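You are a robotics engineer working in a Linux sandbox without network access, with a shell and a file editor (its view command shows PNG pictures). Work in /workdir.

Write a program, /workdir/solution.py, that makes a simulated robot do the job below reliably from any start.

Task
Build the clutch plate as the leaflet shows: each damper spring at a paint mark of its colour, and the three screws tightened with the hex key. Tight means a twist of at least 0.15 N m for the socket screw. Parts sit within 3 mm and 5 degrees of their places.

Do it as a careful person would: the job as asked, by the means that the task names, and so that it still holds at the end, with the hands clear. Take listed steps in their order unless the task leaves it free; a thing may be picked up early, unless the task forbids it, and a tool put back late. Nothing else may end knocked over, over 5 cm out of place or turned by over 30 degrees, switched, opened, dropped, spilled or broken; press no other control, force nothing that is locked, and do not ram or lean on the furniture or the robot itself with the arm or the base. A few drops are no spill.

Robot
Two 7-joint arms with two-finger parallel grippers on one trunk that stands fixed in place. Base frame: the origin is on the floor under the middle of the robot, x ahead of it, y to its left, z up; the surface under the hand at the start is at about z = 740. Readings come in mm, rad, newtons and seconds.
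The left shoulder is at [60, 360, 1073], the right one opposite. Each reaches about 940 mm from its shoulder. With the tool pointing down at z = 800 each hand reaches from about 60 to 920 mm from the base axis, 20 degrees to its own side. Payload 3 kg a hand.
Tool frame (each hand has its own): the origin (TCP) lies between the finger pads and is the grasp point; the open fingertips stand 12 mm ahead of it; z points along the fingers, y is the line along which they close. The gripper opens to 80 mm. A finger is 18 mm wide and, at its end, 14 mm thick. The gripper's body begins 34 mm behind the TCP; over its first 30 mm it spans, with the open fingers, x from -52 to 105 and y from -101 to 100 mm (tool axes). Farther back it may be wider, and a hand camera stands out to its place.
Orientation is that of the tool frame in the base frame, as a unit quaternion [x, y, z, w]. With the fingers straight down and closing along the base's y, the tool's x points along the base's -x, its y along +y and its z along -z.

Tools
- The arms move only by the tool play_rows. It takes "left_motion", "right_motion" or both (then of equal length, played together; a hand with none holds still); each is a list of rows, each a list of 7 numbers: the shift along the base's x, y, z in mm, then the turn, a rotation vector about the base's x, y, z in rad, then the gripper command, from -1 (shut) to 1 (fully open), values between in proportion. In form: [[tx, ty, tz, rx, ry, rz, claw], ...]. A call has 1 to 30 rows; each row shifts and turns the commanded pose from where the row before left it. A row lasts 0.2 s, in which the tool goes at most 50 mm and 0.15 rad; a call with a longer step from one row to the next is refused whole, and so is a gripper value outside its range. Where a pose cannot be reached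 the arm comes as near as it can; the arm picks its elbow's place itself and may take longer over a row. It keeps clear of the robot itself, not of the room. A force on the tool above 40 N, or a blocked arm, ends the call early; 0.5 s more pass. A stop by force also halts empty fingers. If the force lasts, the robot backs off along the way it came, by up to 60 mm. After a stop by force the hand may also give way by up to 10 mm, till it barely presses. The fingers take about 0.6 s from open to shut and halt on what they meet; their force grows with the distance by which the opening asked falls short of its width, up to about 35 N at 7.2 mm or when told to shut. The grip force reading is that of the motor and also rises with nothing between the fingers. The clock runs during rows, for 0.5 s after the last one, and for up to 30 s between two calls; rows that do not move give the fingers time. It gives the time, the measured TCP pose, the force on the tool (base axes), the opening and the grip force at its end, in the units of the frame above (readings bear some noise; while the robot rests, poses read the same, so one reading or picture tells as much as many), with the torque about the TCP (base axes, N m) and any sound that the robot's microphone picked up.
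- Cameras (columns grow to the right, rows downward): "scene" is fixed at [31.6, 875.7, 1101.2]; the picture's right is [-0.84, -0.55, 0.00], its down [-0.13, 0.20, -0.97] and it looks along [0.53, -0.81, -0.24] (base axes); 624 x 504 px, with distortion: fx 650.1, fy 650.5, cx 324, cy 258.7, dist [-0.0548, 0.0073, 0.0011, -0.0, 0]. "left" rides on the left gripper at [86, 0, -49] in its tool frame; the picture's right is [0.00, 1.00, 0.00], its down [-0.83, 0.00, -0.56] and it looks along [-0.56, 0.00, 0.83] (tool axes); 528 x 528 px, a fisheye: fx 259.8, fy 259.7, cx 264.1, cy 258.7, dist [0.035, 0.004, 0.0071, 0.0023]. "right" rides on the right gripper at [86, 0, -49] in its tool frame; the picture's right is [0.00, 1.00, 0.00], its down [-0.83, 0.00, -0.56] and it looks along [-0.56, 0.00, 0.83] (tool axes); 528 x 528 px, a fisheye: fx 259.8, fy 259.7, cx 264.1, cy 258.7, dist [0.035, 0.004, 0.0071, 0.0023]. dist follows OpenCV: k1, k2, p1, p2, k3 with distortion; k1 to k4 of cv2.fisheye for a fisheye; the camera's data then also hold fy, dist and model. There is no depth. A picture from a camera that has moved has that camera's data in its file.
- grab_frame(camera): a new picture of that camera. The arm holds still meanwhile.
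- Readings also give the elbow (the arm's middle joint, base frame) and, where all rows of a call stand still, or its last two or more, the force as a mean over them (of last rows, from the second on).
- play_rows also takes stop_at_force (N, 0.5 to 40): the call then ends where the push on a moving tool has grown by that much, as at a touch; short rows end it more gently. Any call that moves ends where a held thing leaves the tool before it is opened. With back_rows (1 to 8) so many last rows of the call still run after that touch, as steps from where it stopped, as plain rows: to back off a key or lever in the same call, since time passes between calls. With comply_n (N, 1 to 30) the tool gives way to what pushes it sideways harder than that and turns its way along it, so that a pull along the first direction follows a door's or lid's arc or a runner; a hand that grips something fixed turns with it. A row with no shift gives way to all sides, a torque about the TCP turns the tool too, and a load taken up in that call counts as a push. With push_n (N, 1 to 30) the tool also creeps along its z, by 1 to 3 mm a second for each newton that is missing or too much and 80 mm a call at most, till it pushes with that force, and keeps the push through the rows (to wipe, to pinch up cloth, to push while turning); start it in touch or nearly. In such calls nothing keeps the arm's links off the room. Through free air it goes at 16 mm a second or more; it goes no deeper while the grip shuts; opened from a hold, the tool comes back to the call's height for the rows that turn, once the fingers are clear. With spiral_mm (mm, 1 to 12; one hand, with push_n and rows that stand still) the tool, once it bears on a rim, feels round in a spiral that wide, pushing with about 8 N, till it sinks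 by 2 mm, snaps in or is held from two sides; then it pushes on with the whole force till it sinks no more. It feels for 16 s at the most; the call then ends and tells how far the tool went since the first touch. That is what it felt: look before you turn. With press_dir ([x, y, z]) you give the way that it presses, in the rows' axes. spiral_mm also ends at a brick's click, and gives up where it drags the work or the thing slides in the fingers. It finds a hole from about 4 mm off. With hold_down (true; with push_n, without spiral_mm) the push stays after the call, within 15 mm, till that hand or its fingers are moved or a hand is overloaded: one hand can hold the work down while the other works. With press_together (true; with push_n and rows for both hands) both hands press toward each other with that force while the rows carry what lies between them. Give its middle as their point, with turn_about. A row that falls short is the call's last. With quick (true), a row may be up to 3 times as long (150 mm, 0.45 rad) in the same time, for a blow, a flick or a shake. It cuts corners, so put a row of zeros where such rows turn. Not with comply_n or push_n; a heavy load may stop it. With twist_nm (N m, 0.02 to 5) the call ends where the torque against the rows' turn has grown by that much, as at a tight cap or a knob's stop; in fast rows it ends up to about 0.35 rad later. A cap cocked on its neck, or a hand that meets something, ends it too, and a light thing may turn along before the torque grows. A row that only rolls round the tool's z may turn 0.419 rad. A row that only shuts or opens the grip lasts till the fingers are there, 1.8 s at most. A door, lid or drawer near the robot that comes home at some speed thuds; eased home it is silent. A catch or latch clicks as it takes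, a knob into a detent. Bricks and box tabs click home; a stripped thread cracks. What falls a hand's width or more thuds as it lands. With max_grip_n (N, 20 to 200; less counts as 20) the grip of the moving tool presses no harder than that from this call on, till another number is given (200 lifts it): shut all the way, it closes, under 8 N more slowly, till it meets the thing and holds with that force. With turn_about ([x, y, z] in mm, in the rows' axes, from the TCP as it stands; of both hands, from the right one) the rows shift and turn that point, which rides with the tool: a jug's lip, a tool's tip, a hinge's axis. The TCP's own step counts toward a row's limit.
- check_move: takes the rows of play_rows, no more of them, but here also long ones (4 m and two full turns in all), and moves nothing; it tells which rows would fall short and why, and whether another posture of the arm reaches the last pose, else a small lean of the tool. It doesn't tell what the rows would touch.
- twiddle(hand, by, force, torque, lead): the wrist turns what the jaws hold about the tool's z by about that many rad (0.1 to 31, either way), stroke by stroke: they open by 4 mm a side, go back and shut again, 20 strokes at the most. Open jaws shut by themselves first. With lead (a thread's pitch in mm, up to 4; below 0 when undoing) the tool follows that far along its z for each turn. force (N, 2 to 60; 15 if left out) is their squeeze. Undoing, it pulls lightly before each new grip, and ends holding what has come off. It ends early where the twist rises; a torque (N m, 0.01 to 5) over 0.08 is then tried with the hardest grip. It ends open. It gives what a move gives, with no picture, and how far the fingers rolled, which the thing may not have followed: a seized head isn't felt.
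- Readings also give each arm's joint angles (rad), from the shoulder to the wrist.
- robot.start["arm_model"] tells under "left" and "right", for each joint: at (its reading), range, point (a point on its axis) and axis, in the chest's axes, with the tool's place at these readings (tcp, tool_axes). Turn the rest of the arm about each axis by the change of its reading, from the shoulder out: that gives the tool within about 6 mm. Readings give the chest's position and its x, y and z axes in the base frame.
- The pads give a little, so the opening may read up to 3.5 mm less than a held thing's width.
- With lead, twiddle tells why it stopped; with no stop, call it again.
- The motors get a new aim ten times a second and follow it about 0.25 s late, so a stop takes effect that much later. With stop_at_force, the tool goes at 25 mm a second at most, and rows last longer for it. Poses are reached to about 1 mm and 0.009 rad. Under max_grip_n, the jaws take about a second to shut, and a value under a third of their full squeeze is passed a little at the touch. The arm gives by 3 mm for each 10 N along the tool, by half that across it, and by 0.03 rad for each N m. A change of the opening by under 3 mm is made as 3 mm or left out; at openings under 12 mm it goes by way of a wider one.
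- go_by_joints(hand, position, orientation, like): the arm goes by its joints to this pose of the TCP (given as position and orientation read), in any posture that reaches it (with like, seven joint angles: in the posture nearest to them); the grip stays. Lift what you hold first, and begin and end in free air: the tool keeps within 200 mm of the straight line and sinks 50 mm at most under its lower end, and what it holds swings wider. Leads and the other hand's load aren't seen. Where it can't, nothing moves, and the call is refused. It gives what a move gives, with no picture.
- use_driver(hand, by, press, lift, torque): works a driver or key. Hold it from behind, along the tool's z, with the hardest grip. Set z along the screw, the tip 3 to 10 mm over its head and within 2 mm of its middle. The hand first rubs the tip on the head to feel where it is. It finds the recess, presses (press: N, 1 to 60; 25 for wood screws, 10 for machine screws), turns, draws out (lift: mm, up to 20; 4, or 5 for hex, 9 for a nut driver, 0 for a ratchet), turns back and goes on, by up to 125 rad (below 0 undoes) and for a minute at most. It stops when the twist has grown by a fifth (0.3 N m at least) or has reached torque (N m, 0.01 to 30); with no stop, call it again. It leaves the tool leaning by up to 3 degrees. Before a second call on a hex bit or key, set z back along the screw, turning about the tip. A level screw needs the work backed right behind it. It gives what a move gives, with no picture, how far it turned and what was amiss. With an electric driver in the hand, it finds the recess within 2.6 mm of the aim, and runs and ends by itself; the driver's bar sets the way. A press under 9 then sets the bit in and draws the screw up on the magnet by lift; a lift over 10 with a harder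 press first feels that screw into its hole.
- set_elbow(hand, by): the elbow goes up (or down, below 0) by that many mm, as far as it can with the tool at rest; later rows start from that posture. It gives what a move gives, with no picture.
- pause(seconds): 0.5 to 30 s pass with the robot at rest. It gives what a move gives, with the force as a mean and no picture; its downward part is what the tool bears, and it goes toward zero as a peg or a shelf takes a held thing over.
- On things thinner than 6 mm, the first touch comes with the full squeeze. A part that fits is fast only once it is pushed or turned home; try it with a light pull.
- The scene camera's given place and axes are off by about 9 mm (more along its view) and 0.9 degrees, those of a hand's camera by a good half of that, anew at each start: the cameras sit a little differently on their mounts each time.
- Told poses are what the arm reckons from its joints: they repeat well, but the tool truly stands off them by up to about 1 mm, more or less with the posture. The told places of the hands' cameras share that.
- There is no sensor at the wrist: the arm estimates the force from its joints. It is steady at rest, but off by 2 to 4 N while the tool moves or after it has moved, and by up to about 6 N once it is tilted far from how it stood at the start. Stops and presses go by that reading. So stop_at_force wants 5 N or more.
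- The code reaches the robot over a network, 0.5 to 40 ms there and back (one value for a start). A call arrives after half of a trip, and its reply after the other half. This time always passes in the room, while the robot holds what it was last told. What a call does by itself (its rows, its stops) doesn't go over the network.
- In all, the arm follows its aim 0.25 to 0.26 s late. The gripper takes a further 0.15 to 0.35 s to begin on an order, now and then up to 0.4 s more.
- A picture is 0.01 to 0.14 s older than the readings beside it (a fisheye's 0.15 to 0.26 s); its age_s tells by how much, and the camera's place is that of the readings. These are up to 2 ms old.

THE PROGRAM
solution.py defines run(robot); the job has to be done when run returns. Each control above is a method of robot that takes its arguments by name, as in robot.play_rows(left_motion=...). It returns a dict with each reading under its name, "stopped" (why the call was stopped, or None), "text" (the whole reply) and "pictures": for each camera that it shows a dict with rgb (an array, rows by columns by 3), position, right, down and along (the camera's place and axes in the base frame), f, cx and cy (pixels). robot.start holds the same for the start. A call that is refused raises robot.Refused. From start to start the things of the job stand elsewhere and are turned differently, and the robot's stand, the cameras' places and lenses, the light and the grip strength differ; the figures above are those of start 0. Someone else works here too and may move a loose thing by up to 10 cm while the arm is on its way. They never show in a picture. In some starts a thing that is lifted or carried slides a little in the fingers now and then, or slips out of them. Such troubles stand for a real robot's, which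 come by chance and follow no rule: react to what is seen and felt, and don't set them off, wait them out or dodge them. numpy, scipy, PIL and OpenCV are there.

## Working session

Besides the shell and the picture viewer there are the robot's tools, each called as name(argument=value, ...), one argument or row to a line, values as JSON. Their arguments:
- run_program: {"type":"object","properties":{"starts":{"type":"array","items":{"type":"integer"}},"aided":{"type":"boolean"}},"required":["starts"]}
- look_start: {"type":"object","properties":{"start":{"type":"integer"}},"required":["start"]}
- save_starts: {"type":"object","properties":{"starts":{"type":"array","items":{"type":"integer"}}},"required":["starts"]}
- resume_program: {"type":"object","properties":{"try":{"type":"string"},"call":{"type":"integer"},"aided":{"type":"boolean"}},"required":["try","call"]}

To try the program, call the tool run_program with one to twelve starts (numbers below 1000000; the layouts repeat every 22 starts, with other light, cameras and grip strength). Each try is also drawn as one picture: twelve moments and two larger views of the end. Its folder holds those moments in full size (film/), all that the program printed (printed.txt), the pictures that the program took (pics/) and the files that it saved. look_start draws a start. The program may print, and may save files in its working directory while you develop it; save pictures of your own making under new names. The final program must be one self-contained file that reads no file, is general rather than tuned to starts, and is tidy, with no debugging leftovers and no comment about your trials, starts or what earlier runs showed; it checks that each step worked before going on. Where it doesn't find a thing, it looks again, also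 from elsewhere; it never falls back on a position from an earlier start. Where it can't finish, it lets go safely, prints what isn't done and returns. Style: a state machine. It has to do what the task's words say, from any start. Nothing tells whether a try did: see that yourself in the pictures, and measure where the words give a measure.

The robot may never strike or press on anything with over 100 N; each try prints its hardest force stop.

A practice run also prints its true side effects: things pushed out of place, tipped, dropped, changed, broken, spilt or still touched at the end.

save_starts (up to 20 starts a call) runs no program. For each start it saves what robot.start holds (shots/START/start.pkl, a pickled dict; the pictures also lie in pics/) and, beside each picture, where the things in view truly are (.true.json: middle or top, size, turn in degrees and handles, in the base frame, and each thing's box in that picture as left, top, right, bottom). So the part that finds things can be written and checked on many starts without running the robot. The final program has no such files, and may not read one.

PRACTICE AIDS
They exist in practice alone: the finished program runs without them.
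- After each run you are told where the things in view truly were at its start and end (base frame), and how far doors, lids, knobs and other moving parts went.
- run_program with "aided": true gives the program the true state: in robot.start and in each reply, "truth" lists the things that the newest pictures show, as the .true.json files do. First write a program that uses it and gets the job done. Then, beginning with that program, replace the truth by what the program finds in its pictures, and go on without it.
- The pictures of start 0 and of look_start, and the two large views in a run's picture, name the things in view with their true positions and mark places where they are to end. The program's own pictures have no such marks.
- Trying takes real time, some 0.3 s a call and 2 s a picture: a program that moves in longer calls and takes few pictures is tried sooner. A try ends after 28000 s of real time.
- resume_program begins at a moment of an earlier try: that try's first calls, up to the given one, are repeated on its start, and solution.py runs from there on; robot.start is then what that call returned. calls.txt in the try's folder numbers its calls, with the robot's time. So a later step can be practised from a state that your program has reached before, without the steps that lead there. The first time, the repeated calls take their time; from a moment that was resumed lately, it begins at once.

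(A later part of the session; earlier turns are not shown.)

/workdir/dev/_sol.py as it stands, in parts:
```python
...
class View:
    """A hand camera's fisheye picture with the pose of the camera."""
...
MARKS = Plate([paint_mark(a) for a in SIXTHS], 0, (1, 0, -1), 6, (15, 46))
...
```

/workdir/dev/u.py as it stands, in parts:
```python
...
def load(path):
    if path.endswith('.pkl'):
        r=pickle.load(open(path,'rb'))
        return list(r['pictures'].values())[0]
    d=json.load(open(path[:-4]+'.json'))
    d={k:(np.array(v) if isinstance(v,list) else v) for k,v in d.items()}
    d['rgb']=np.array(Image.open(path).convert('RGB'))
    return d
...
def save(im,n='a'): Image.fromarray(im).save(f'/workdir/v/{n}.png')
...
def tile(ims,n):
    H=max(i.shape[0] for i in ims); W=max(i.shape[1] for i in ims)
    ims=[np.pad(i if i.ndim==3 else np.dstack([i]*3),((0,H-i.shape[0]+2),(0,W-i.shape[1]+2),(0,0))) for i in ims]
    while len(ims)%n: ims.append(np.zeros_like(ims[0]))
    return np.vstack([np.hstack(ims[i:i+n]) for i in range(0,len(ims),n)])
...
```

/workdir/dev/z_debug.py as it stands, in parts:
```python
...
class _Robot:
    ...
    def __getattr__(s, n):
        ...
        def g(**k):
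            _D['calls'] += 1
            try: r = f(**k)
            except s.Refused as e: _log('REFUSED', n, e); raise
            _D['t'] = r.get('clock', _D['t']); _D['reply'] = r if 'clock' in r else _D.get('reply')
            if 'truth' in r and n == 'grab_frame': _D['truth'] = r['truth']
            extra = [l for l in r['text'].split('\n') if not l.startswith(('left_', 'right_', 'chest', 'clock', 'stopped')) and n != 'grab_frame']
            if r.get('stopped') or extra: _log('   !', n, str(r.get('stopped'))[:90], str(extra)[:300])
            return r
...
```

```bash
cd /workdir/runs; for k in 0 1 2 7 14 16 19 21; do echo "== $k"; grep -h 'truth-load' 012_start$k/log.txt | sed 's/.*w \([0-9.]*\) truth-load/\1/' | tr -d '\n' | sed 's/  */ /g; s/\[ /[/g; s/ y-\?[0-9.]*//g; s/\(t[0-9]*\)/\1|/g' | cut -c1-520; echo; done; awk '$1>=88 && $1<=130' 012_start14/log.txt | grep -E '!|TROU|STATE|feel|grip' | cut -c1-200
```

```text
== 0
57.6 [1.2 0.7 -3.3] t057|.6 [0.5 1.3 -3.3] t042|.8 [0.8 -0.3 10.1] t042|.8 [0.5 -0.5 9.5] t034|.9 [0.5 0.1 0.7] t034|.9 [0.6 0.1 0.6] t034|.9 [0.1 -0.6 -0.6] t034|.9 [1.1 -0.4 -0.8] t035|.0 [0.4 0. -0.1] t035|.0 [0.6 -0.8 0.4] t035|.0 [0.5 -0.1 0.3] t035|.0 [0.6 0.4 1.1] t035|.0 [-0. 0.3 1. ] t035|.0 [0.5 -0.4 1.5] t034|.9 [0.4 -0.3 0.2] t034|.9 [-0.4 0.5 -0. ] t057|.8 [1.3 0.9 -2.5] t057|.8 [0.8 1.1 -3. ] t057|.1 [0.1 0.2 -2.1] t057|.1 [0.3 -0.2 -2. ] t051|.2 [0.5 -0. 3.8] t051|.2 [-0.2 -0.2 4.1] t0|

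== 1
57.7 [0.2 -0.9 -3.4] t057|.7 [0.1 -0.1 -3.5] t043|.0 [0. 0.9 9.6] t043|.0 [0.6 0.8 9.4] t035|.3 [0.5 0.6 0.2] t035|.3 [1.3 0.5 0.3] t035|.7 [1. -0.2 -0.6] t11335|.7 [-0. -0.5 -0.7] t12035|.3 [0.7 0.6 0.5] t035|.3 [0.9 0.5 1.2] t035|.3 [0.2 0.1 1. ] t035|.3 [0.8 0.7 0.5] t035|.3 [0.3 0.6 1.2] t035|.3 [0.7 0.7 1. ] t135|.0 [1. 0.7 -0.7] t035|.0 [1.6 0. -1.1] t1457|.7 [-0.3 -0.2 -2.3] t057|.7 [0.2 0. -3. ] t057|.4 [-0.7 -0.3 -1.8] t057|.4 [-0.1 -0.3 -1.5] t051|.1 [0.1 -0.1 3.8] t051|.1 [-0.3 -0.4 3.8] t0|

== 2
57.7 [0.6 0.2 -2.8] t057|.7 [-0.8 -0.1 -3.5] t042|.9 [-0.3 -0.2 9.5] t042|.9 [-0.3 -0.4 9.1] t035|.5 [-0.5 0.5 0.7] t035|.5 [-0.9 -0.4 0. ] t1435|.1 [0.3 0.5 -0.2] t035|.1 [0.3 0.1 -0.6] t035|.5 [-0.3 0.1 -0.1] t035|.5 [0.2 0.3 -0.3] t1435|.1 [0.3 0.2 -0.9] t11235|.1 [-0.1 0.3 -0.5] t11235|.5 [0.2 0.2 0.6] t035|.5 [0.1 -0.1 -0.2] t035|.5 [-0.1 0.2 0.6] t035|.5 [-0.1 0.2 0.1] t1458|.1 [0.2 -0.5 -2.9] t057|.7 [0.7 0.1 -2.8] t058|.1 [0.5 -0.3 -2.7] t058|.1 [0.7 -0.6 -2.3] t051|.1 [0.3 0.2 3.3] t0|

== 7
57.4 [0.8 -0.1 -3.5] t057|.4 [-0.1 0.6 -3. ] t042|.9 [-1.4 -0.7 9.6] t042|.9 [-1.1 -0.3 9.4] t035|.0 [-0.8 -0. 0.5] t035|.0 [0.1 0.2 0.1] t035|.0 [-0.2 0.1 0.3] t035|.0 [-0.5 -0.4 -0.2] t035|.3 [-1.3 -0.6 0.7] t535|.3 [-1. 0.3 0.3] t535|.0 [-0.5 -0.5 0.4] t035|.0 [-1.6 0.3 -0.2] t035|.0 [-0.5 -0.1 0. ] t035|.0 [-1.5 0.1 -0.1] t1435|.0 [-0.5 -0.2 -0.4] t035|.0 [-1.6 0.2 -1.1] t14|

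== 14
58.0 [0.8 -1.1 -3. ] t058|.0 [1.1 1.1 -2.3] t042|.9 [0.1 -0.6 9.9] t042|.9 [0.2 -0.4 9.8] t035|.7 [-1.4 0.1 0.8] t335|.4 [-0.3 -0.5 -0.6] t1435|.4 [-0.4 -0.3 -0.2] t1435|.4 [-0.3 -0.6 0. ] t4535|.4 [-0.2 -0.1 0.3] t4518|.8 [-0.2 0.3 -0.4] t3718|.8 [-0.4 0.5 -2.3] t3035|.4 [-0.5 -0.3 1.3] t035|.4 [0.1 -0.1 0.9] t035|.1 [-0.2 0. -0.1] t035|.1 [-0.6 -0.1 -0.9] t035|.1 [-0.1 -0.6 -0.8] t035|.1 [0.3 -0.3 -1. ] t058|.0 [1.2 -0.1 -2.2] t058|.0 [0.3 0.1 -2.4] t0|

== 16
57.6 [-0.4 -0.2 -2.8] t057|.6 [-0.3 0.4 -2.6] t042|.8 [0.1 -0.1 9.5] t042|.8 [0.5 -0.2 9.5] t036|.0 [-0.9 1. 1.7] t336|.0 [0.8 -0.1 2.1] t1535|.2 [-0.1 0.1 0.6] t035|.2 [-0.1 -0.6 0.9] t035|.2 [0.2 -0.2 -0.1] t035|.2 [0.2 0.3 0.1] t135|.2 [0. 0.7 0. ] t035|.2 [0.5 0.1 0.1] t035|.2 [-0.2 -0.1 0.9] t035|.2 [0.4 0.2 0.3] t034|.8 [-0.4 -0.2 -0.1] t12234|.8 [0.2 0.1 -0.1] t12957|.6 [0.3 1.3 -2.3] t057|.6 [-1. 0.5 -2.5] t057|.2 [0.3 1.5 -2.6] t057|.2 [-1. 0.1 -2.7] t051|.6 [0.1 -0.2 4. ] t051|.6 [-0.2 0.5 3.6] t0|

== 19
57.7 [0.9 -1.1 -3.4] t057|.7 [1.5 -0.3 -3.4] t042|.6 [1.7 -0.3 12.1] t042|.6 [-2. -1.3 11.9] t0|

== 21
57.7 [0.5 -0.5 -2.3] t057|.7 [-0.5 0.7 -2.5] t042|.3 [-1.6 -1. 9.7] t042|.3 [-1.4 -0.1 8.7] t035|.4 [-0.5 0. 0.6] t135|.4 [-1. -0.5 1.1] t1035|.7 [-2.3 -0.4 0.9] t11735|.7 [-1.3 -0.4 1. ] t11735|.1 [-0.2 -0.4 -0.3] t035|.1 [-1.4 0.4 -0.4] t034|.8 [-0.2 -0.1 -1. ] t034|.8 [-1.2 -0.4 -1.2] t035|.1 [-1.2 -0.7 0.8] t035|.1 [-1.3 -0.3 0. ] t0|

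  88  103.9 STATE pick red spring 9
  92  107.6    ! play_rows None ["left joints allow a turn about the tool's z of: [4.712, -2.443]"]
  92  107.6   grip left 48 -> 49.0
  95  113.5   grip left 48 -> 49.0
  96  114.5    ! play_rows None ["left joints allow a turn about the tool's z of: [1.745, -5.585]"]
  97  116.0    ! play_rows None ["left joints allow a turn about the tool's z of: [1.745, -5.585]"]
  97  116.0   feel [483.6 168.9 777.1] off [ 0.1 -0.2  0.2] F [-0.5, 0.8, 1.7] w 49.0
  98  117.1    ! play_rows None ["left joints allow a turn about the tool's z of: [1.745, -5.585]"]
  98  117.1   grip left 0 -> 35.1
  99  118.1    ! play_rows stopped in row 2 (left hand): the held thing left the tool; the commanded pose is now the  ["left joints allow a turn about the tool's z of: [1.745, -5.585]"]
  99  118.1 TROUBLE the left arm did not get to its place
 100  119.0    ! play_rows None ["left joints allow a turn about the tool's z of: [1.571, -5.585]"]
 100  119.0 STATE find red spring 9
 103  124.7 STATE pick red spring 9
 107  128.7    ! play_rows None ["left joints allow a turn about the tool's z of: [4.712, -2.443]"]
 107  128.7   grip left 48 -> 47.6
 110  130.7   grip left 48 -> 47.6
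 112  136.6    ! play_rows None ["left joints allow a turn about the tool's z of: [1.745, -5.585]"]
 113  138.1    ! play_rows None ["left joints allow a turn about the tool's z of: [1.745, -5.585]"]
 113  138.1   feel [484.2 168.8 776.2] off [-0.2 -0.1  0.2] F [-0.4, 0.7, 1.5] w 47.6
 114  139.2    ! play_rows None ["left joints allow a turn about the tool's z of: [1.745, -5.585]"]
 114  139.2   grip left 0 -> 35.7
 115  140.1    ! play_rows None ["left joints allow a turn about the tool's z of: [1.745, -5.585]"]
 117  141.1 STATE place red spring 9
 118  142.1    ! play_rows None ["left joints allow a turn about the tool's z of: [1.047, -5.585]"]
 119  143.3    ! go_by_joints stopped (left hand): the held thing left the tool; the commanded pose is now the measured  []
 119  143.3 TROUBLE the left arm met something on its way
 120  144.2    ! play_rows None ["left joints allow a turn about the tool's z of: [1.222, -5.236]"]
 120  144.2 STATE find red spring 9
 123  149.6 STATE pick red spring 9
 127  156.7    ! play_rows None ["left joints allow a turn about the tool's z of: [1.571, -4.014]"]
 127  156.7   grip left 48 -> 48.4
 130  162.0 TROUBLE the red spring is not where it was seen
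```

```bash
cd /workdir/dev; sed -i "s/'clock', 'stopped'))/'clock', 'stopped', 'left joints', 'right joints', 'stops so far'))/" z_debug.py; cat > sm.py <<'E'
import sys,re
for run in sys.argv[2:]:
    L=open(f'/workdir/runs/{run}/log.txt').read().split('\n'); print('==',run); cur=None
    for l in L:
        m=re.search(r'STATE (\w+) (.*) \d+$',l)
        if m:
            st,kind=m.groups()
            if st=='place':
                if cur and sys.argv[1] in cur: print(re.sub(' +',' ',cur).replace('[ ','['))
                cur=f'{l[:4]} {kind[:6]}'
        elif cur and st=='place' and 'feel' in l: cur+=' '+re.search(r'off (\[.*?\])',l).group(1)
        elif cur and st=='place' and 'look' in l: cur+=' w'+l.split(' w ')[1][:4]
        elif cur and st=='place' and 'fit MARKS' in l: cur+=' M'+re.search(r' d (\[.*?\])',l).group(1)[:10]
        elif cur and st=='check' and 'fit' in l and 'MARKS' not in l: cur+=' => '+re.search(r'q=\S+',l).group(0)+l.split(' d ')[1]
    if cur and sys.argv[1] in cur: print(re.sub(' +',' ',cur).replace('[ ','['))
E
python3 sm.py '' 012_start16 012_start21 012_start0 | cut -c1-210
```

```text
== 012_start16
 42 fricti w57.6 M[0.1 -0.4 [0.3 -0.2 -0.5] => q=0.48[0.9 -0.4 2.6] deg [0.3 0.9 -0. ]
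 75 hub w42.8 M[0.2 0.1 0 [0. 0.2 0.3] => q=0.69[0.1 0.6 0.3] deg [-0.3 -0.2 -0.1]
 114 red sp w36.0 M[0.3 -0.5 [0.7 -0. 1.6] => q=0.73[1.5 -0.4 7. ] deg [-0.1 8.5 0.5]
 144 red sp w35.2 M[0.5 0.3 0 [0.4 -0. 0.4] => q=0.70[-0.5 0.6 3.8] deg [0. -3.3 -0.5]
 173 red sp w35.2 M[0.5 -0.1 [-0.3 -0.3 0.6] => q=0.77[0.1 0.7 3.4] deg [-0. 1.2 -0.6]
 202 yellow w35.2 M[0.5 -0.2 [-0.3 0.2 0.7] => q=0.78[0.5 1. 4.6] deg [0.1 0. 0.2]
 231 yellow w35.2 M[0.1 -0.3 [-0.2 0.2 0.7] => q=0.72[0.8 0.4 4.9] deg [-0.1 -0.7 0.1]
 259 yellow w34.8 M[0.3 0.3 0 [-0.4 0.2 0.4] => q=0.75[-0.5 0.7 5.6] deg [-0. 0.4 -0. ]
 288 fricti w57.6 M[-0. -0.5 [0.5 0.2 -0.1] => q=0.40[0.1 -0.2 2.8] deg [0.6 0.1 -0. ]
 318 preloa w57.2 M[-0.1 -0.3 [0.5 0.3 8.5] [0.2 0.5 0.5] => q=0.39[0.4 -0.4 1.7] deg [0.3 8.1 -0.2]
 360 cover w51.6 M[-0. -0.3 [-0.4 0.2 7.2] [0.3 0.1 7.3] [0.4 -0.4 7. ] [-0.4 -0.5 7.1] [-0.4 0.2 7.1] [-1.1 0.5 7.4] [0. 0.9 9.5] [0.2 0.5 7.9] [0.8 0. 7.1] [1. -1.2 7.2] [0.1 -0.4 7. ] [-0.7 -0.2 7.1] [-0.8 -
== 012_start21
 42 fricti w57.7 M[0.1 -0.1 [-0.3 -0.3 0.5] => q=0.43[0.5 -0.1 2.3] deg [0.6 0.6 -0.1]
 73 hub w42.3 M[0.1 -0.2 [0.1 0. 0.6] => q=0.60[0.4 0. 0.1] deg [0.1 -0.2 -0.1]
 102 red sp w35.4 M[-0.1 -0.2 [0.2 -0.3 0.8] => q=0.83[0.3 0.6 2.3] deg [-1.5 0.9 0.4]
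 130 red sp w35.7 M[0.4 0.2 0 [0.2 -0.4 2.2] => q=0.63[-0.9 -0.1 6.2] deg [-0.2 -0.1 0.8]
 159 red sp w35.1 M[0.4 -0.2 [0.1 0. 1.1] => q=0.70[-1. -0.2 -1. ] deg [-0. 3.9 -0.3]
 187 yellow w34.8 M[0.3 -0.4 [0.4 0. 0.8] => q=0.82[0.2 0.4 2.6] deg [-0. -0. 0.6]
 217 yellow w35.1 M[-0.4 -0.1 [0.4 0. 0.4] => q=0.80[0.3 0.6 2.5] deg [0. -0.1 0.5]
== 012_start0
 42 fricti w57.6 M[-0.1 -0.2 [0.4 -0.5 0.3] => q=0.50[-0.1 -0.4 2.2] deg [-0.2 -0.5 -0. ]
 72 hub w42.8 M[0.2 -0.3 [0.4 -0.2 0.2] => q=0.68[0.5 -0. 0.3] deg [-0.1 -0. -0.1]
 101 red sp w34.9 M[-0.3 0. [0.3 0. 0.2] => q=0.87[0.2 -0.2 3.6] deg [-0. 1. 0.2]
 130 red sp w34.9 M[0.4 0. 0 [-0.1 -0. 0.4] => q=0.85[-0.2 0.2 4.3] deg [-0. -0.3 0.1]
 160 red sp w35.0 M[0.4 0.1 0 [-0.7 -0.1 0.8] => q=0.48[0.1 0.6 3.8] deg [0.1 0.6 -0. ]
 189 yellow w35.0 M[-0. -0.2 [0.5 0.2 0.6] => q=0.75[0.5 0.6 2.7] deg [-0. -0.5 0.3]
 228 yellow w35.0 M[0.4 -0.3 [-0.3 -0.1 0.5] => q=0.85[0.6 0.7 5.3] deg [0. 0.5 -0.1]
 257 yellow w34.9 M[0.2 0. 0 [0.3 -0.2 0.5] => q=0.72[0. 0.5 4.2] deg [0. 0.5 -0.4]
 286 fricti w57.8 M[-0.4 -0.2 [0.1 -0.3 -0.2] => q=0.34[-0.4 -0.1 2.3] deg [0.1 -0.7 -0.1]
 316 preloa w57.1 M[-0.1 0. [0.1 -0.2 -0.2] => q=0.49[-1.9 -0.5 0.7] deg [0.9 -18.1 -0.1]
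 345 cover w51.2 M[0. -0.1 [-0.3 -0. 1.2] => q=0.75[-0.9 1. 0.4] deg [-0.1 0. 0.4]
```

```bash
cd /workdir/runs; ls 012_start2/film; tail -12 012_start2/log.txt | cut -c1-180; grep -E 'MARKS|spot WIN|look' 012_start2/log.txt | sed -n 5,16p | cut -c1-150; cd ../dev; cat > rp.py <<'E'
from lib import *
from u import load
def looks(run):
    L=pickle.load(open(f'/workdir/runs/{run}/looks.pkl','rb')); return {x[1]:x for x in L if x[0]=='look'}
def view(run,n,cache={}):
    if run not in cache: cache[run]=looks(run)
    _,n,side,tool,mount,gain,disc,ld,truth=cache[run][n]
    v=View(load(f'/workdir/runs/{run}/pics/{n+1:03d}_{side}.png'),tool@mount,gain); v.tool,v.disc,v.load,v.truth,v.side=tool,disc,ld,truth,side
    return v
def small(im,w): return cv2.resize(im,(w,w*im.shape[0]//im.shape[1]),interpolation=cv2.INTER_AREA)
def film(run,i=-1): return np.array(__import__('PIL.Image').Image.open(sorted(glob.glob(f'/workdir/runs/{run}/film/*'))[i]).convert('RGB'))
E
ls ../runs/012_start2/pics | sed -n 7,14p
```

```text
00_0s.png
01_27s.png
02_46s.png
03_77s.png
04_103s.png
05_133s.png
06_163s.png
07_203s.png
08_254s.png
09_317s.png
10_377s.png
11_466s.png
 370  458.2    ! play_rows None ["right joints allow a turn about the tool's z of: [3.84, -2.443]"]
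 370  458.2   feel [ 806.1 -288.2  769.5] off [0.  0.2 0.2] F [1.3, 0.4, 1.7] w 65.9
 371  459.9    ! play_rows None ["right joints allow a turn about the tool's z of: [3.84, -2.443]"]
 371  459.9   grip right 0 -> 51.1
 372  460.9    ! play_rows None ["right joints allow a turn about the tool's z of: [3.84, -2.443]"]
 374  461.9   look right [ 805.8 -288.1  799.7] w 51.1 truth-load [0.3 0.2 3.3] y-90.0 t0
 374  461.9    fit cover [374] q=0.53 [ 805.1 -288.4  785.7] d [-0.7 -0.2  0. ] deg [ 0.5  0.1 -0. ]
 374  461.9 STATE place cover 1
 375  463.4    ! play_rows None ["right joints allow a turn about the tool's z of: [3.84, -2.443]"]
 376  466.4    ! go_by_joints stopped (right hand): the held thing left the tool; the commanded pose is now the measured []
 376  466.4 TROUBLE the right arm met something on its way
 376  466.4 STATE give_up cover 1
  10   13.6   look left [769.3 -56.4 910.3] w 80.0 
  13   15.7   look left [754.3  32.2 909.3] w 80.0 
  13   15.7    spot WINDOWS [(0.77, [749.0, -29.0])]
  13   15.7    fit MARKS [4] q=0.77 [750.1 -33.2 767.2] d [  1.1  -4.2 -11.1] deg [ 0.5  0.1 -0.3]
  13   15.7    spot WINDOWS [(0.78, [745.0, -21.0])]
  13   15.7    fit MARKS [7] q=0.80 [748.8 -26.8 767.4] d [  3.8  -5.8 -10.9] deg [ 0.   0.7 -0.3]
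  13   15.7    spot WINDOWS [(0.69, [745.0, -35.0])]
  13   15.7    fit MARKS [10] q=0.89 [747.2 -27.6 766.3] d [  2.2   7.4 -12. ] deg [-0.6  0.2 -0.4]
  13   15.7    spot WINDOWS [(0.79, [743.0, -29.0])]
  13   15.7    fit MARKS [13] q=0.75 [744.4 -27.3 767.8] d [  1.4   1.7 -10.5] deg [-0.8  0.2 -0.3]
  17   24.2   look right [765.4 -78.  909.3] w 80.0 
  20   27.7   look right [807.2  62.8 937.6] w 80.0 
005_left.json
005_left.png
008_left.json
008_left.png
012_left.json
012_left.png
015_left.json
015_left.png
```

```bash
cd /workdir/dev; grep -E 'MARKS|spot WIN' ../runs/012_start2/log.txt | sed -n 10,22p | cut -c1-130; cat > t20.py <<'E'
from rp import *
a=film('012_start2'); 
save(tile([small(a,700)]+[small(view('012_start2',n).rgb.clip(0,255).astype(np.uint8),420) for n in (17,)],2))
print(a.shape)
E
python3 t20.py
```

```text
  13   15.7    fit MARKS [13] q=0.75 [744.4 -27.3 767.8] d [  1.4   1.7 -10.5] deg [-0.8  0.2 -0.3]
  26   35.4    spot WINDOWS [(0.85, [745.0, -28.0])]
  26   35.4    fit MARKS [17] q=0.72 [745.7 -29.7 771.4] d [ 0.8 -1.3 -6.9] deg [-0.4  0.5  0.4]
  26   35.4    spot WINDOWS [(0.68, [747.0, -26.0])]
  26   35.4    fit MARKS [20] q=0.39 [748.  -29.5 774.1] d [ 1.  -3.  -4.2] deg [-0.4  0.8  0.3]
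  38   51.0    spot WINDOWS [(0.86, [745.0, -28.0])]
  38   51.0    fit MARKS [29] q=0.73 [745.5 -30.  771.4] d [ 0.6 -1.5 -6.9] deg [-0.6  0.5  0.4]
  38   51.0    spot WINDOWS [(0.76, [747.0, -26.0])]
  38   51.0    fit MARKS [32] q=0.40 [747.5 -29.1 773.8] d [ 0.5 -2.7 -4.5] deg [-0.4  0.6  0.2]
  50   66.5    spot WINDOWS [(0.86, [745.0, -28.0])]
  50   66.5    fit MARKS [41] q=0.80 [745.2 -30.  771.3] d [ 0.2 -1.6 -7. ] deg [-0.3  0.6  0.3]
  50   66.5    spot WINDOWS [(0.82, [747.0, -26.0])]
  50   66.5    fit MARKS [44] q=0.42 [748.2 -29.5 773.4] d [ 1.3 -3.1 -4.9] deg [-0.3  0.4  0.3]Traceback (most recent call last):
  File "/workdir/dev/t20.py", line 3, in <module>
    save(tile([small(a,700)]+[small(view('012_start2',n).rgb.clip(0,255).astype(np.uint8),420) for n in (17,)],2))
                                    ~~~~^^^^^^^^^^^^^^^^
  File "/workdir/dev/rp.py", line 8, in view
    v=View(load(f'/workdir/runs/{run}/pics/{n+1:03d}_{side}.png'),tool@mount,gain); v.tool,v.disc,v.load,v.truth,v.side=tool,disc,ld,truth,side
           ~~~~^^^^^^^^^^^^^^^^^^^^^^^^^^^^^^^^^^^^^^^^^^^^^^^^^^
  File "/workdir/dev/u.py", line 7, in load
    d=json.load(open(path[:-4]+'.json'))
                ~~~~^^^^^^^^^^^^^^^^^^^
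FileNotFoundError: [Errno 2] No such file or directory: '/workdir/runs/012_start2/pics/018_right.json'
```

View /workdir/v/a.png

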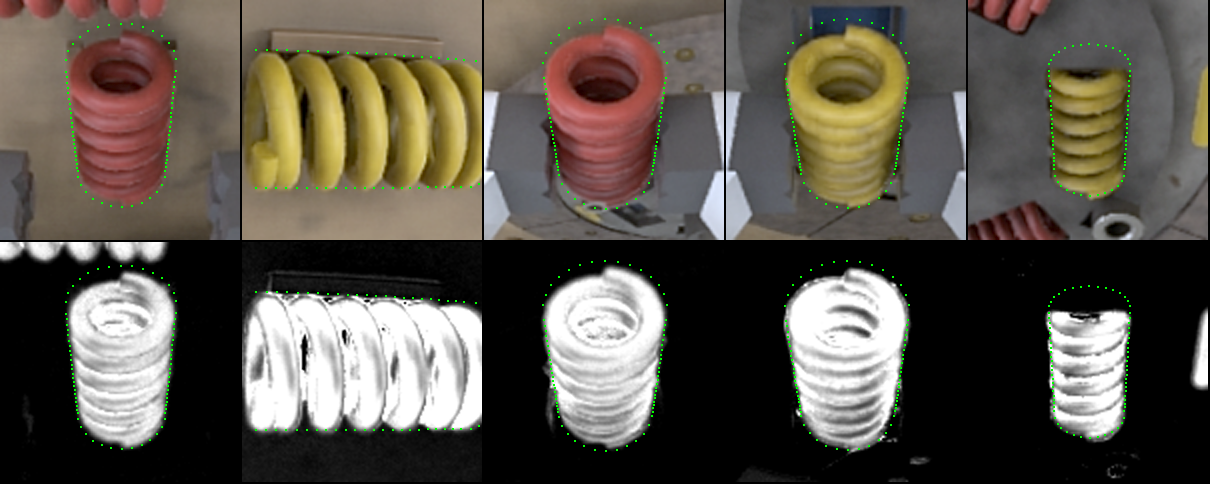

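```bash
cd /workdir/dev; python3 - <<'E'
s=open('rp.py').read()
s=s.replace("f'/workdir/runs/{run}/pics/{n+1:03d}_{side}.png'","sorted((f for f in glob.glob(f'/workdir/runs/{run}/pics/*.png') if not f.split('/')[-1].startswith('000')),key=lambda f:int(f.split('/')[-1].split('_')[0]))[sorted(cache[run]).index(n)]")
open('rp.py','w').write(s)
E
sed -i 's/(17,)/(20,)/' t20.py; python3 t20.py
```

```text
(400, 640, 3)
```

View /workdir/v/a.png

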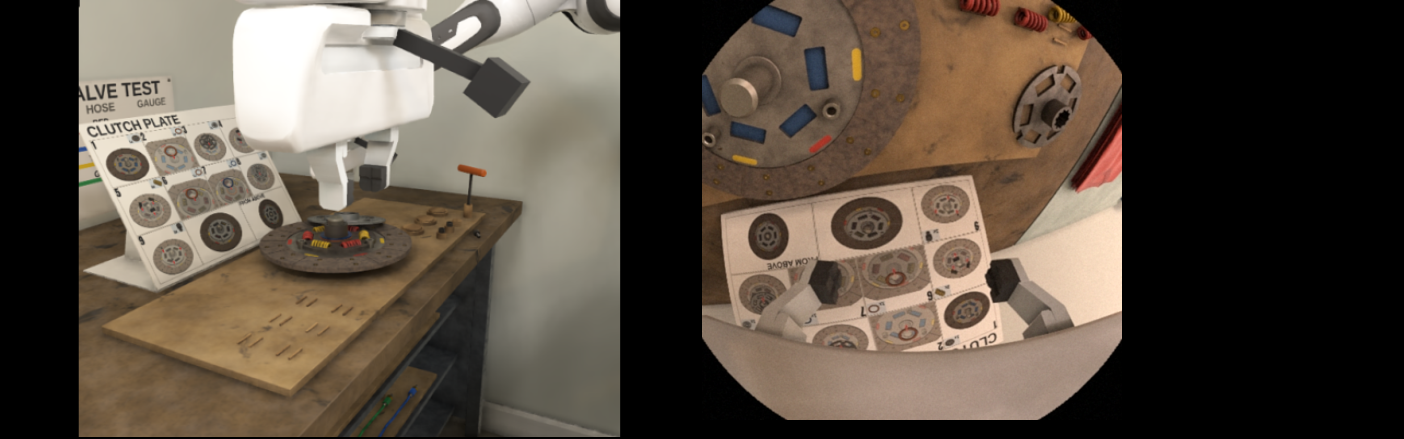

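```bash
cd /workdir && ls && wc -l src/*.py dev/*.py && cat src/a_head.py src/b_vision.py
```

```text
dev
pics
runs
shots
solution.py
src
start0
v
    95 src/a_head.py
   150 src/b_vision.py
   126 src/c_shapes.py
    49 src/d_parts.py
    78 src/e_room.py
   184 src/f_arm.py
   241 src/h_job.py
   923 dev/_sol.py
   103 dev/base.py
    48 dev/cal0.py
   108 dev/e_collect.py
    56 dev/fake.py
    22 dev/lib.py
    14 dev/m1.py
    11 dev/rp.py
    15 dev/sm.py
    14 dev/t1.py
     9 dev/t10.py
    15 dev/t11.py
    11 dev/t12.py
    16 dev/t13.py
    10 dev/t14.py
    16 dev/t15.py
    15 dev/t16.py
    16 dev/t17.py
    18 dev/t18.py
    12 dev/t19.py
    10 dev/t2.py
     4 dev/t20.py
    36 dev/t3.py
     7 dev/t4.py
    18 dev/t5.py
     6 dev/t6.py
     7 dev/t7.py
    14 dev/t8.py
    26 dev/t9.py
    15 dev/truth.py
    54 dev/u.py
    94 dev/z_debug.py
  2666 total
"""Builds the clutch plate: washer, hub, springs, washer, preload ring, cover and three screws.

Lengths are in mm and angles in rad. A pose is a 4 x 4 matrix in the base frame. Places on the
assembly board are given from the middle of the clutch disc's top face."""

from collections import namedtuple
from contextlib import suppress
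from functools import lru_cache

import cv2
import numpy as np
from scipy import ndimage
from scipy.optimize import least_squares
from scipy.spatial.transform import Rotation

X, Y, Z = np.eye(3)


class Trouble(Exception):
    """A step did not work."""


# ---------------------------------------------------------------- geometry

def frame(position=(0, 0, 0), turn=(0, 0, 0)):
    """Pose from a position and a rotation vector."""
    pose = np.eye(4)
    pose[:3, :3] = cv2.Rodrigues(np.array(turn, float))[0]
    pose[:3, 3] = position
    return pose


def inverse(pose):
    return np.linalg.inv(pose)


def carry(pose, points):
    return np.asarray(points) @ pose[:3, :3].T + pose[:3, 3]


def place_of(pose):
    return pose[:3, 3]


def rotation_of(pose):
    return Rotation.from_matrix(pose[:3, :3]).as_rotvec()


def shifted(pose, shift):
    return frame(shift) @ pose


def raised(pose, level):
    return shifted(pose, max(0, level - pose[2, 3]) * Z)


def hand_pose(position, yaw=0.0, pitch=0.0, roll=0.0):
    """Tool pose with the fingers down; at yaw 0 the camera is on the robot's side."""
    return frame(position, yaw * Z) @ frame(turn=pitch * Y) @ frame(turn=roll * X) @ frame(turn=np.pi * Y)


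def dot(a, b):
    return (a * b).sum(-1)


def length(vector):
    return np.linalg.norm(vector, axis=-1)


def unit(vector):
    return vector / (length(vector)[..., None] + 1e-12)


def heading(angle):
    angle = np.asarray(angle, float)
    return np.stack([np.cos(angle), np.sin(angle), 0 * angle], -1)


def bearing(vector):
    return np.arctan2(vector[1], vector[0])


def wrapped(angle, period=2 * np.pi):
    return (angle + period / 2) % period - period / 2


def round_the_clock(count):
    return np.arange(count) * 2 * np.pi / count


def apart(a, b):
    """Level distance between two poses."""
    return length((place_of(a) - place_of(b))[:2])




# ---------------------------------------------------------------- pictures

class View:
    """A hand camera's fisheye picture with the pose of the camera."""

    def __init__(self, picture, pose, gain=1.0):
        self.lens = picture
        self.rgb = picture['rgb'].astype(np.float32) * np.float32(gain)
        self.pose = pose

    @property
    def eye(self):
        return place_of(self.pose)

    def project(self, points):
        lens, k = self.lens, self.lens['dist']
        x, y, z = np.moveaxis((points - self.eye) @ self.pose[:3, :3], -1, 0)
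        across = np.hypot(x, y) + 1e-9
        angle = np.arctan2(across, z)
        scale = angle * np.polyval([*k[::-1], 1], angle ** 2) / across
        return np.stack([lens['cx'] + lens['f'] * scale * x, lens['cy'] + lens['fy'] * scale * y], -1)

    def colours(self, pixels):
        return cv2.remap(self.rgb, pixels.astype(np.float32), None, cv2.INTER_LINEAR)

    def colours_at(self, points):
        return self.colours(self.project(points[None]))[0]

    def flat(self, centre, half, step):
        """The picture as it falls on a level square: grid points and their colours."""
        ticks = np.arange(-int(half / step), int(half / step) + 1) * step
        grid = np.array(centre) + ticks[:, None, None] * X + ticks[None, :, None] * Y
        return grid, self.colours(self.project(grid))


def told_pose(picture):
    axes = np.c_[picture['right'], picture['down'], picture['along']]
    return frame(picture['position'], Rotation.from_matrix(axes).as_rotvec())


def hue(colours, tint):
    """How much of the tint a colour has, whatever its brightness."""
    return np.log(colours + 8) @ np.float32(tint)


def rate(strips):
    return ndimage.gaussian_filter1d(strips, 1.6, axis=1, order=1, mode='nearest')


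def find_edges(view, points, normals, sharpness, reach):
    """Near each outline point, the pixel with the sharpest edge across the outline."""
    pixels = view.project(points)
    ways = unit(view.project(points + 0.1 * normals) - pixels)
    steps = np.arange(-reach - 2, reach + 2.1, 0.5)
    along = np.array([-1, 0, 1])[:, None, None] * (ways @ [[0, 1], [-1, 0]])
    strips = np.mean([view.colours((pixels + side)[:, None] + steps[:, None] * ways[:, None]) for side in along], 0)
    slope = sharpness(strips)
    peak = (slope / (1 + (steps / (1.5 * reach)) ** 2))[:, 2:-2].argmax(1) + 2
    before, top, after = (slope[np.arange(len(peak)), peak + i] for i in (-1, 0, 1))
    fraction = np.clip(0.5 * (after - before) / np.maximum(2 * top - before - after, 1e-9), -1, 1)
    inside = (np.minimum(pixels, np.array(view.rgb.shape[1::-1]) - pixels) > reach + 3).all(1)
    weights = np.clip(top / 0.015, 0, 1) * inside * (top >= np.maximum(before, after))
    return pixels + (steps[peak] + 0.5 * fraction)[:, None] * ways, ways, weights


def robust_fit(misfit, count, scale):
    """Least squares that gives little weight to outliers."""
    return least_squares(misfit, np.zeros(count), loss='cauchy', f_scale=scale, max_nfev=8).x


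def moved(pose, change):
    """The pose shifted (mm) and turned (hundredths of a radian) about its own axes."""
    return pose @ frame(change[:3], change[3:6] / 100)


def fit(views, shape, pose, play, reaches=(6, 3, 2)):
    """Fit a shape's outline to the pictures. play: how far each of its six freedoms may go.

    Returns the pose and the share of the outline that lies on edges."""
    play = np.array(play, float)
    spread = np.diag(play)[:, play > 0]
    start, change = pose, np.zeros(spread.shape[1])
    for reach in reaches:
        pose = moved(start, spread @ change)
        found = []
        for view in views:
            points, normals = shape.outline(carry(inverse(pose), view.eye))
            edges = find_edges(view, carry(pose, points), normals @ pose[:3, :3].T, shape.sharpness, reach)
            found.append((view, points, *edges))

        def gaps(extra):
            trial = moved(start, spread @ (change + extra))
            return np.concatenate([dot(view.project(carry(trial, points)) - edges, ways)
                                   for view, points, edges, ways, _ in found])

        weights = np.concatenate([item[-1] for item in found])
        change = change + robust_fit(lambda extra: np.r_[weights * gaps(extra), 0.3 * (change + extra)],
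                                     len(change), reach / 5)
    return moved(start, spread @ change), np.mean((weights > 0.3) & (np.abs(gaps(0 * change)) < 1.2))


def spot(view, shape, centre, half, step=2.0):
    """Search a level square round centre for a shape. Returns (score, pose) pairs, best first."""
    cells = int(length(shape.rims[:, :2]).max() / step) + 2
    grid, colours = view.flat(centre, half + cells * step, step)
    tone = hue(colours, shape.tint)
    slopes = np.dstack([ndimage.gaussian_filter(tone, 1.2, order=order) for order in ((1, 0), (0, 1))])
    slopes /= length(slopes)[..., None] + shape.contrast
    yaws = np.arange(0, 2 * np.pi / shape.folds, 2.2 / cells) if shape.folds else [0]
    scores = []
    for yaw in yaws:
        rims = turned(shape.rims, yaw)
        template = np.zeros((2 * cells + 1, 2 * cells + 1, 2), np.float32)
        np.add.at(template, tuple((rims[:, :2].T / step).round().astype(int) + cells), -rims[:, 3:5] / len(rims))
        scores.append(cv2.matchTemplate(slopes, template, cv2.TM_CCORR))
    best, scores = np.max(scores, 0), np.array(scores)
    peaks = np.argwhere((best == ndimage.maximum_filter(best, int(1.3 * cells))) & (best > shape.least))
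    found = [(best[i, j], frame(grid[i + cells, j + cells], yaws[scores[:, i, j].argmax()] * Z)) for i, j in peaks]
    return sorted(found, key=lambda item: -item[0])


def calibrate(views, tools, mount, disc):
    """Find the camera's true place on the hand, and the disc, from views of the paint marks."""
    marks = MARK_RADIUS * heading(SIXTHS)
    sightings = []
    for view in views:
        rough = spot(view, WINDOWS, place_of(disc), 40)
        start = frame(place_of(rough[0][1]), rotation_of(disc)) if rough else disc
        pose, share = fit([view], MARKS, start, [10, 10, 10, 4, 4, 6], (8, 5, 3, 2))
        if share < 0.45:
            raise Trouble('the paint marks are not in sight')
        sightings.append(view.project(carry(pose, marks)))

    def guess(change):
        return moved(mount, change[:6]), moved(disc, np.r_[change[6:8], 0, 0, 0, change[8]])

    def misfit(change):
        camera, plate = guess(change)
        for view, tool in zip(views, tools):
            view.pose = tool @ camera
        return np.ravel([view.project(carry(plate, marks)) - seen for view, seen in zip(views, sightings)])

    change = least_squares(lambda change: np.r_[misfit(change), 0.02 * change], np.zeros(9)).x
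    if misfit(change).std() > 0.9:
        raise Trouble('the views of the disc do not agree')
    return guess(change)
```

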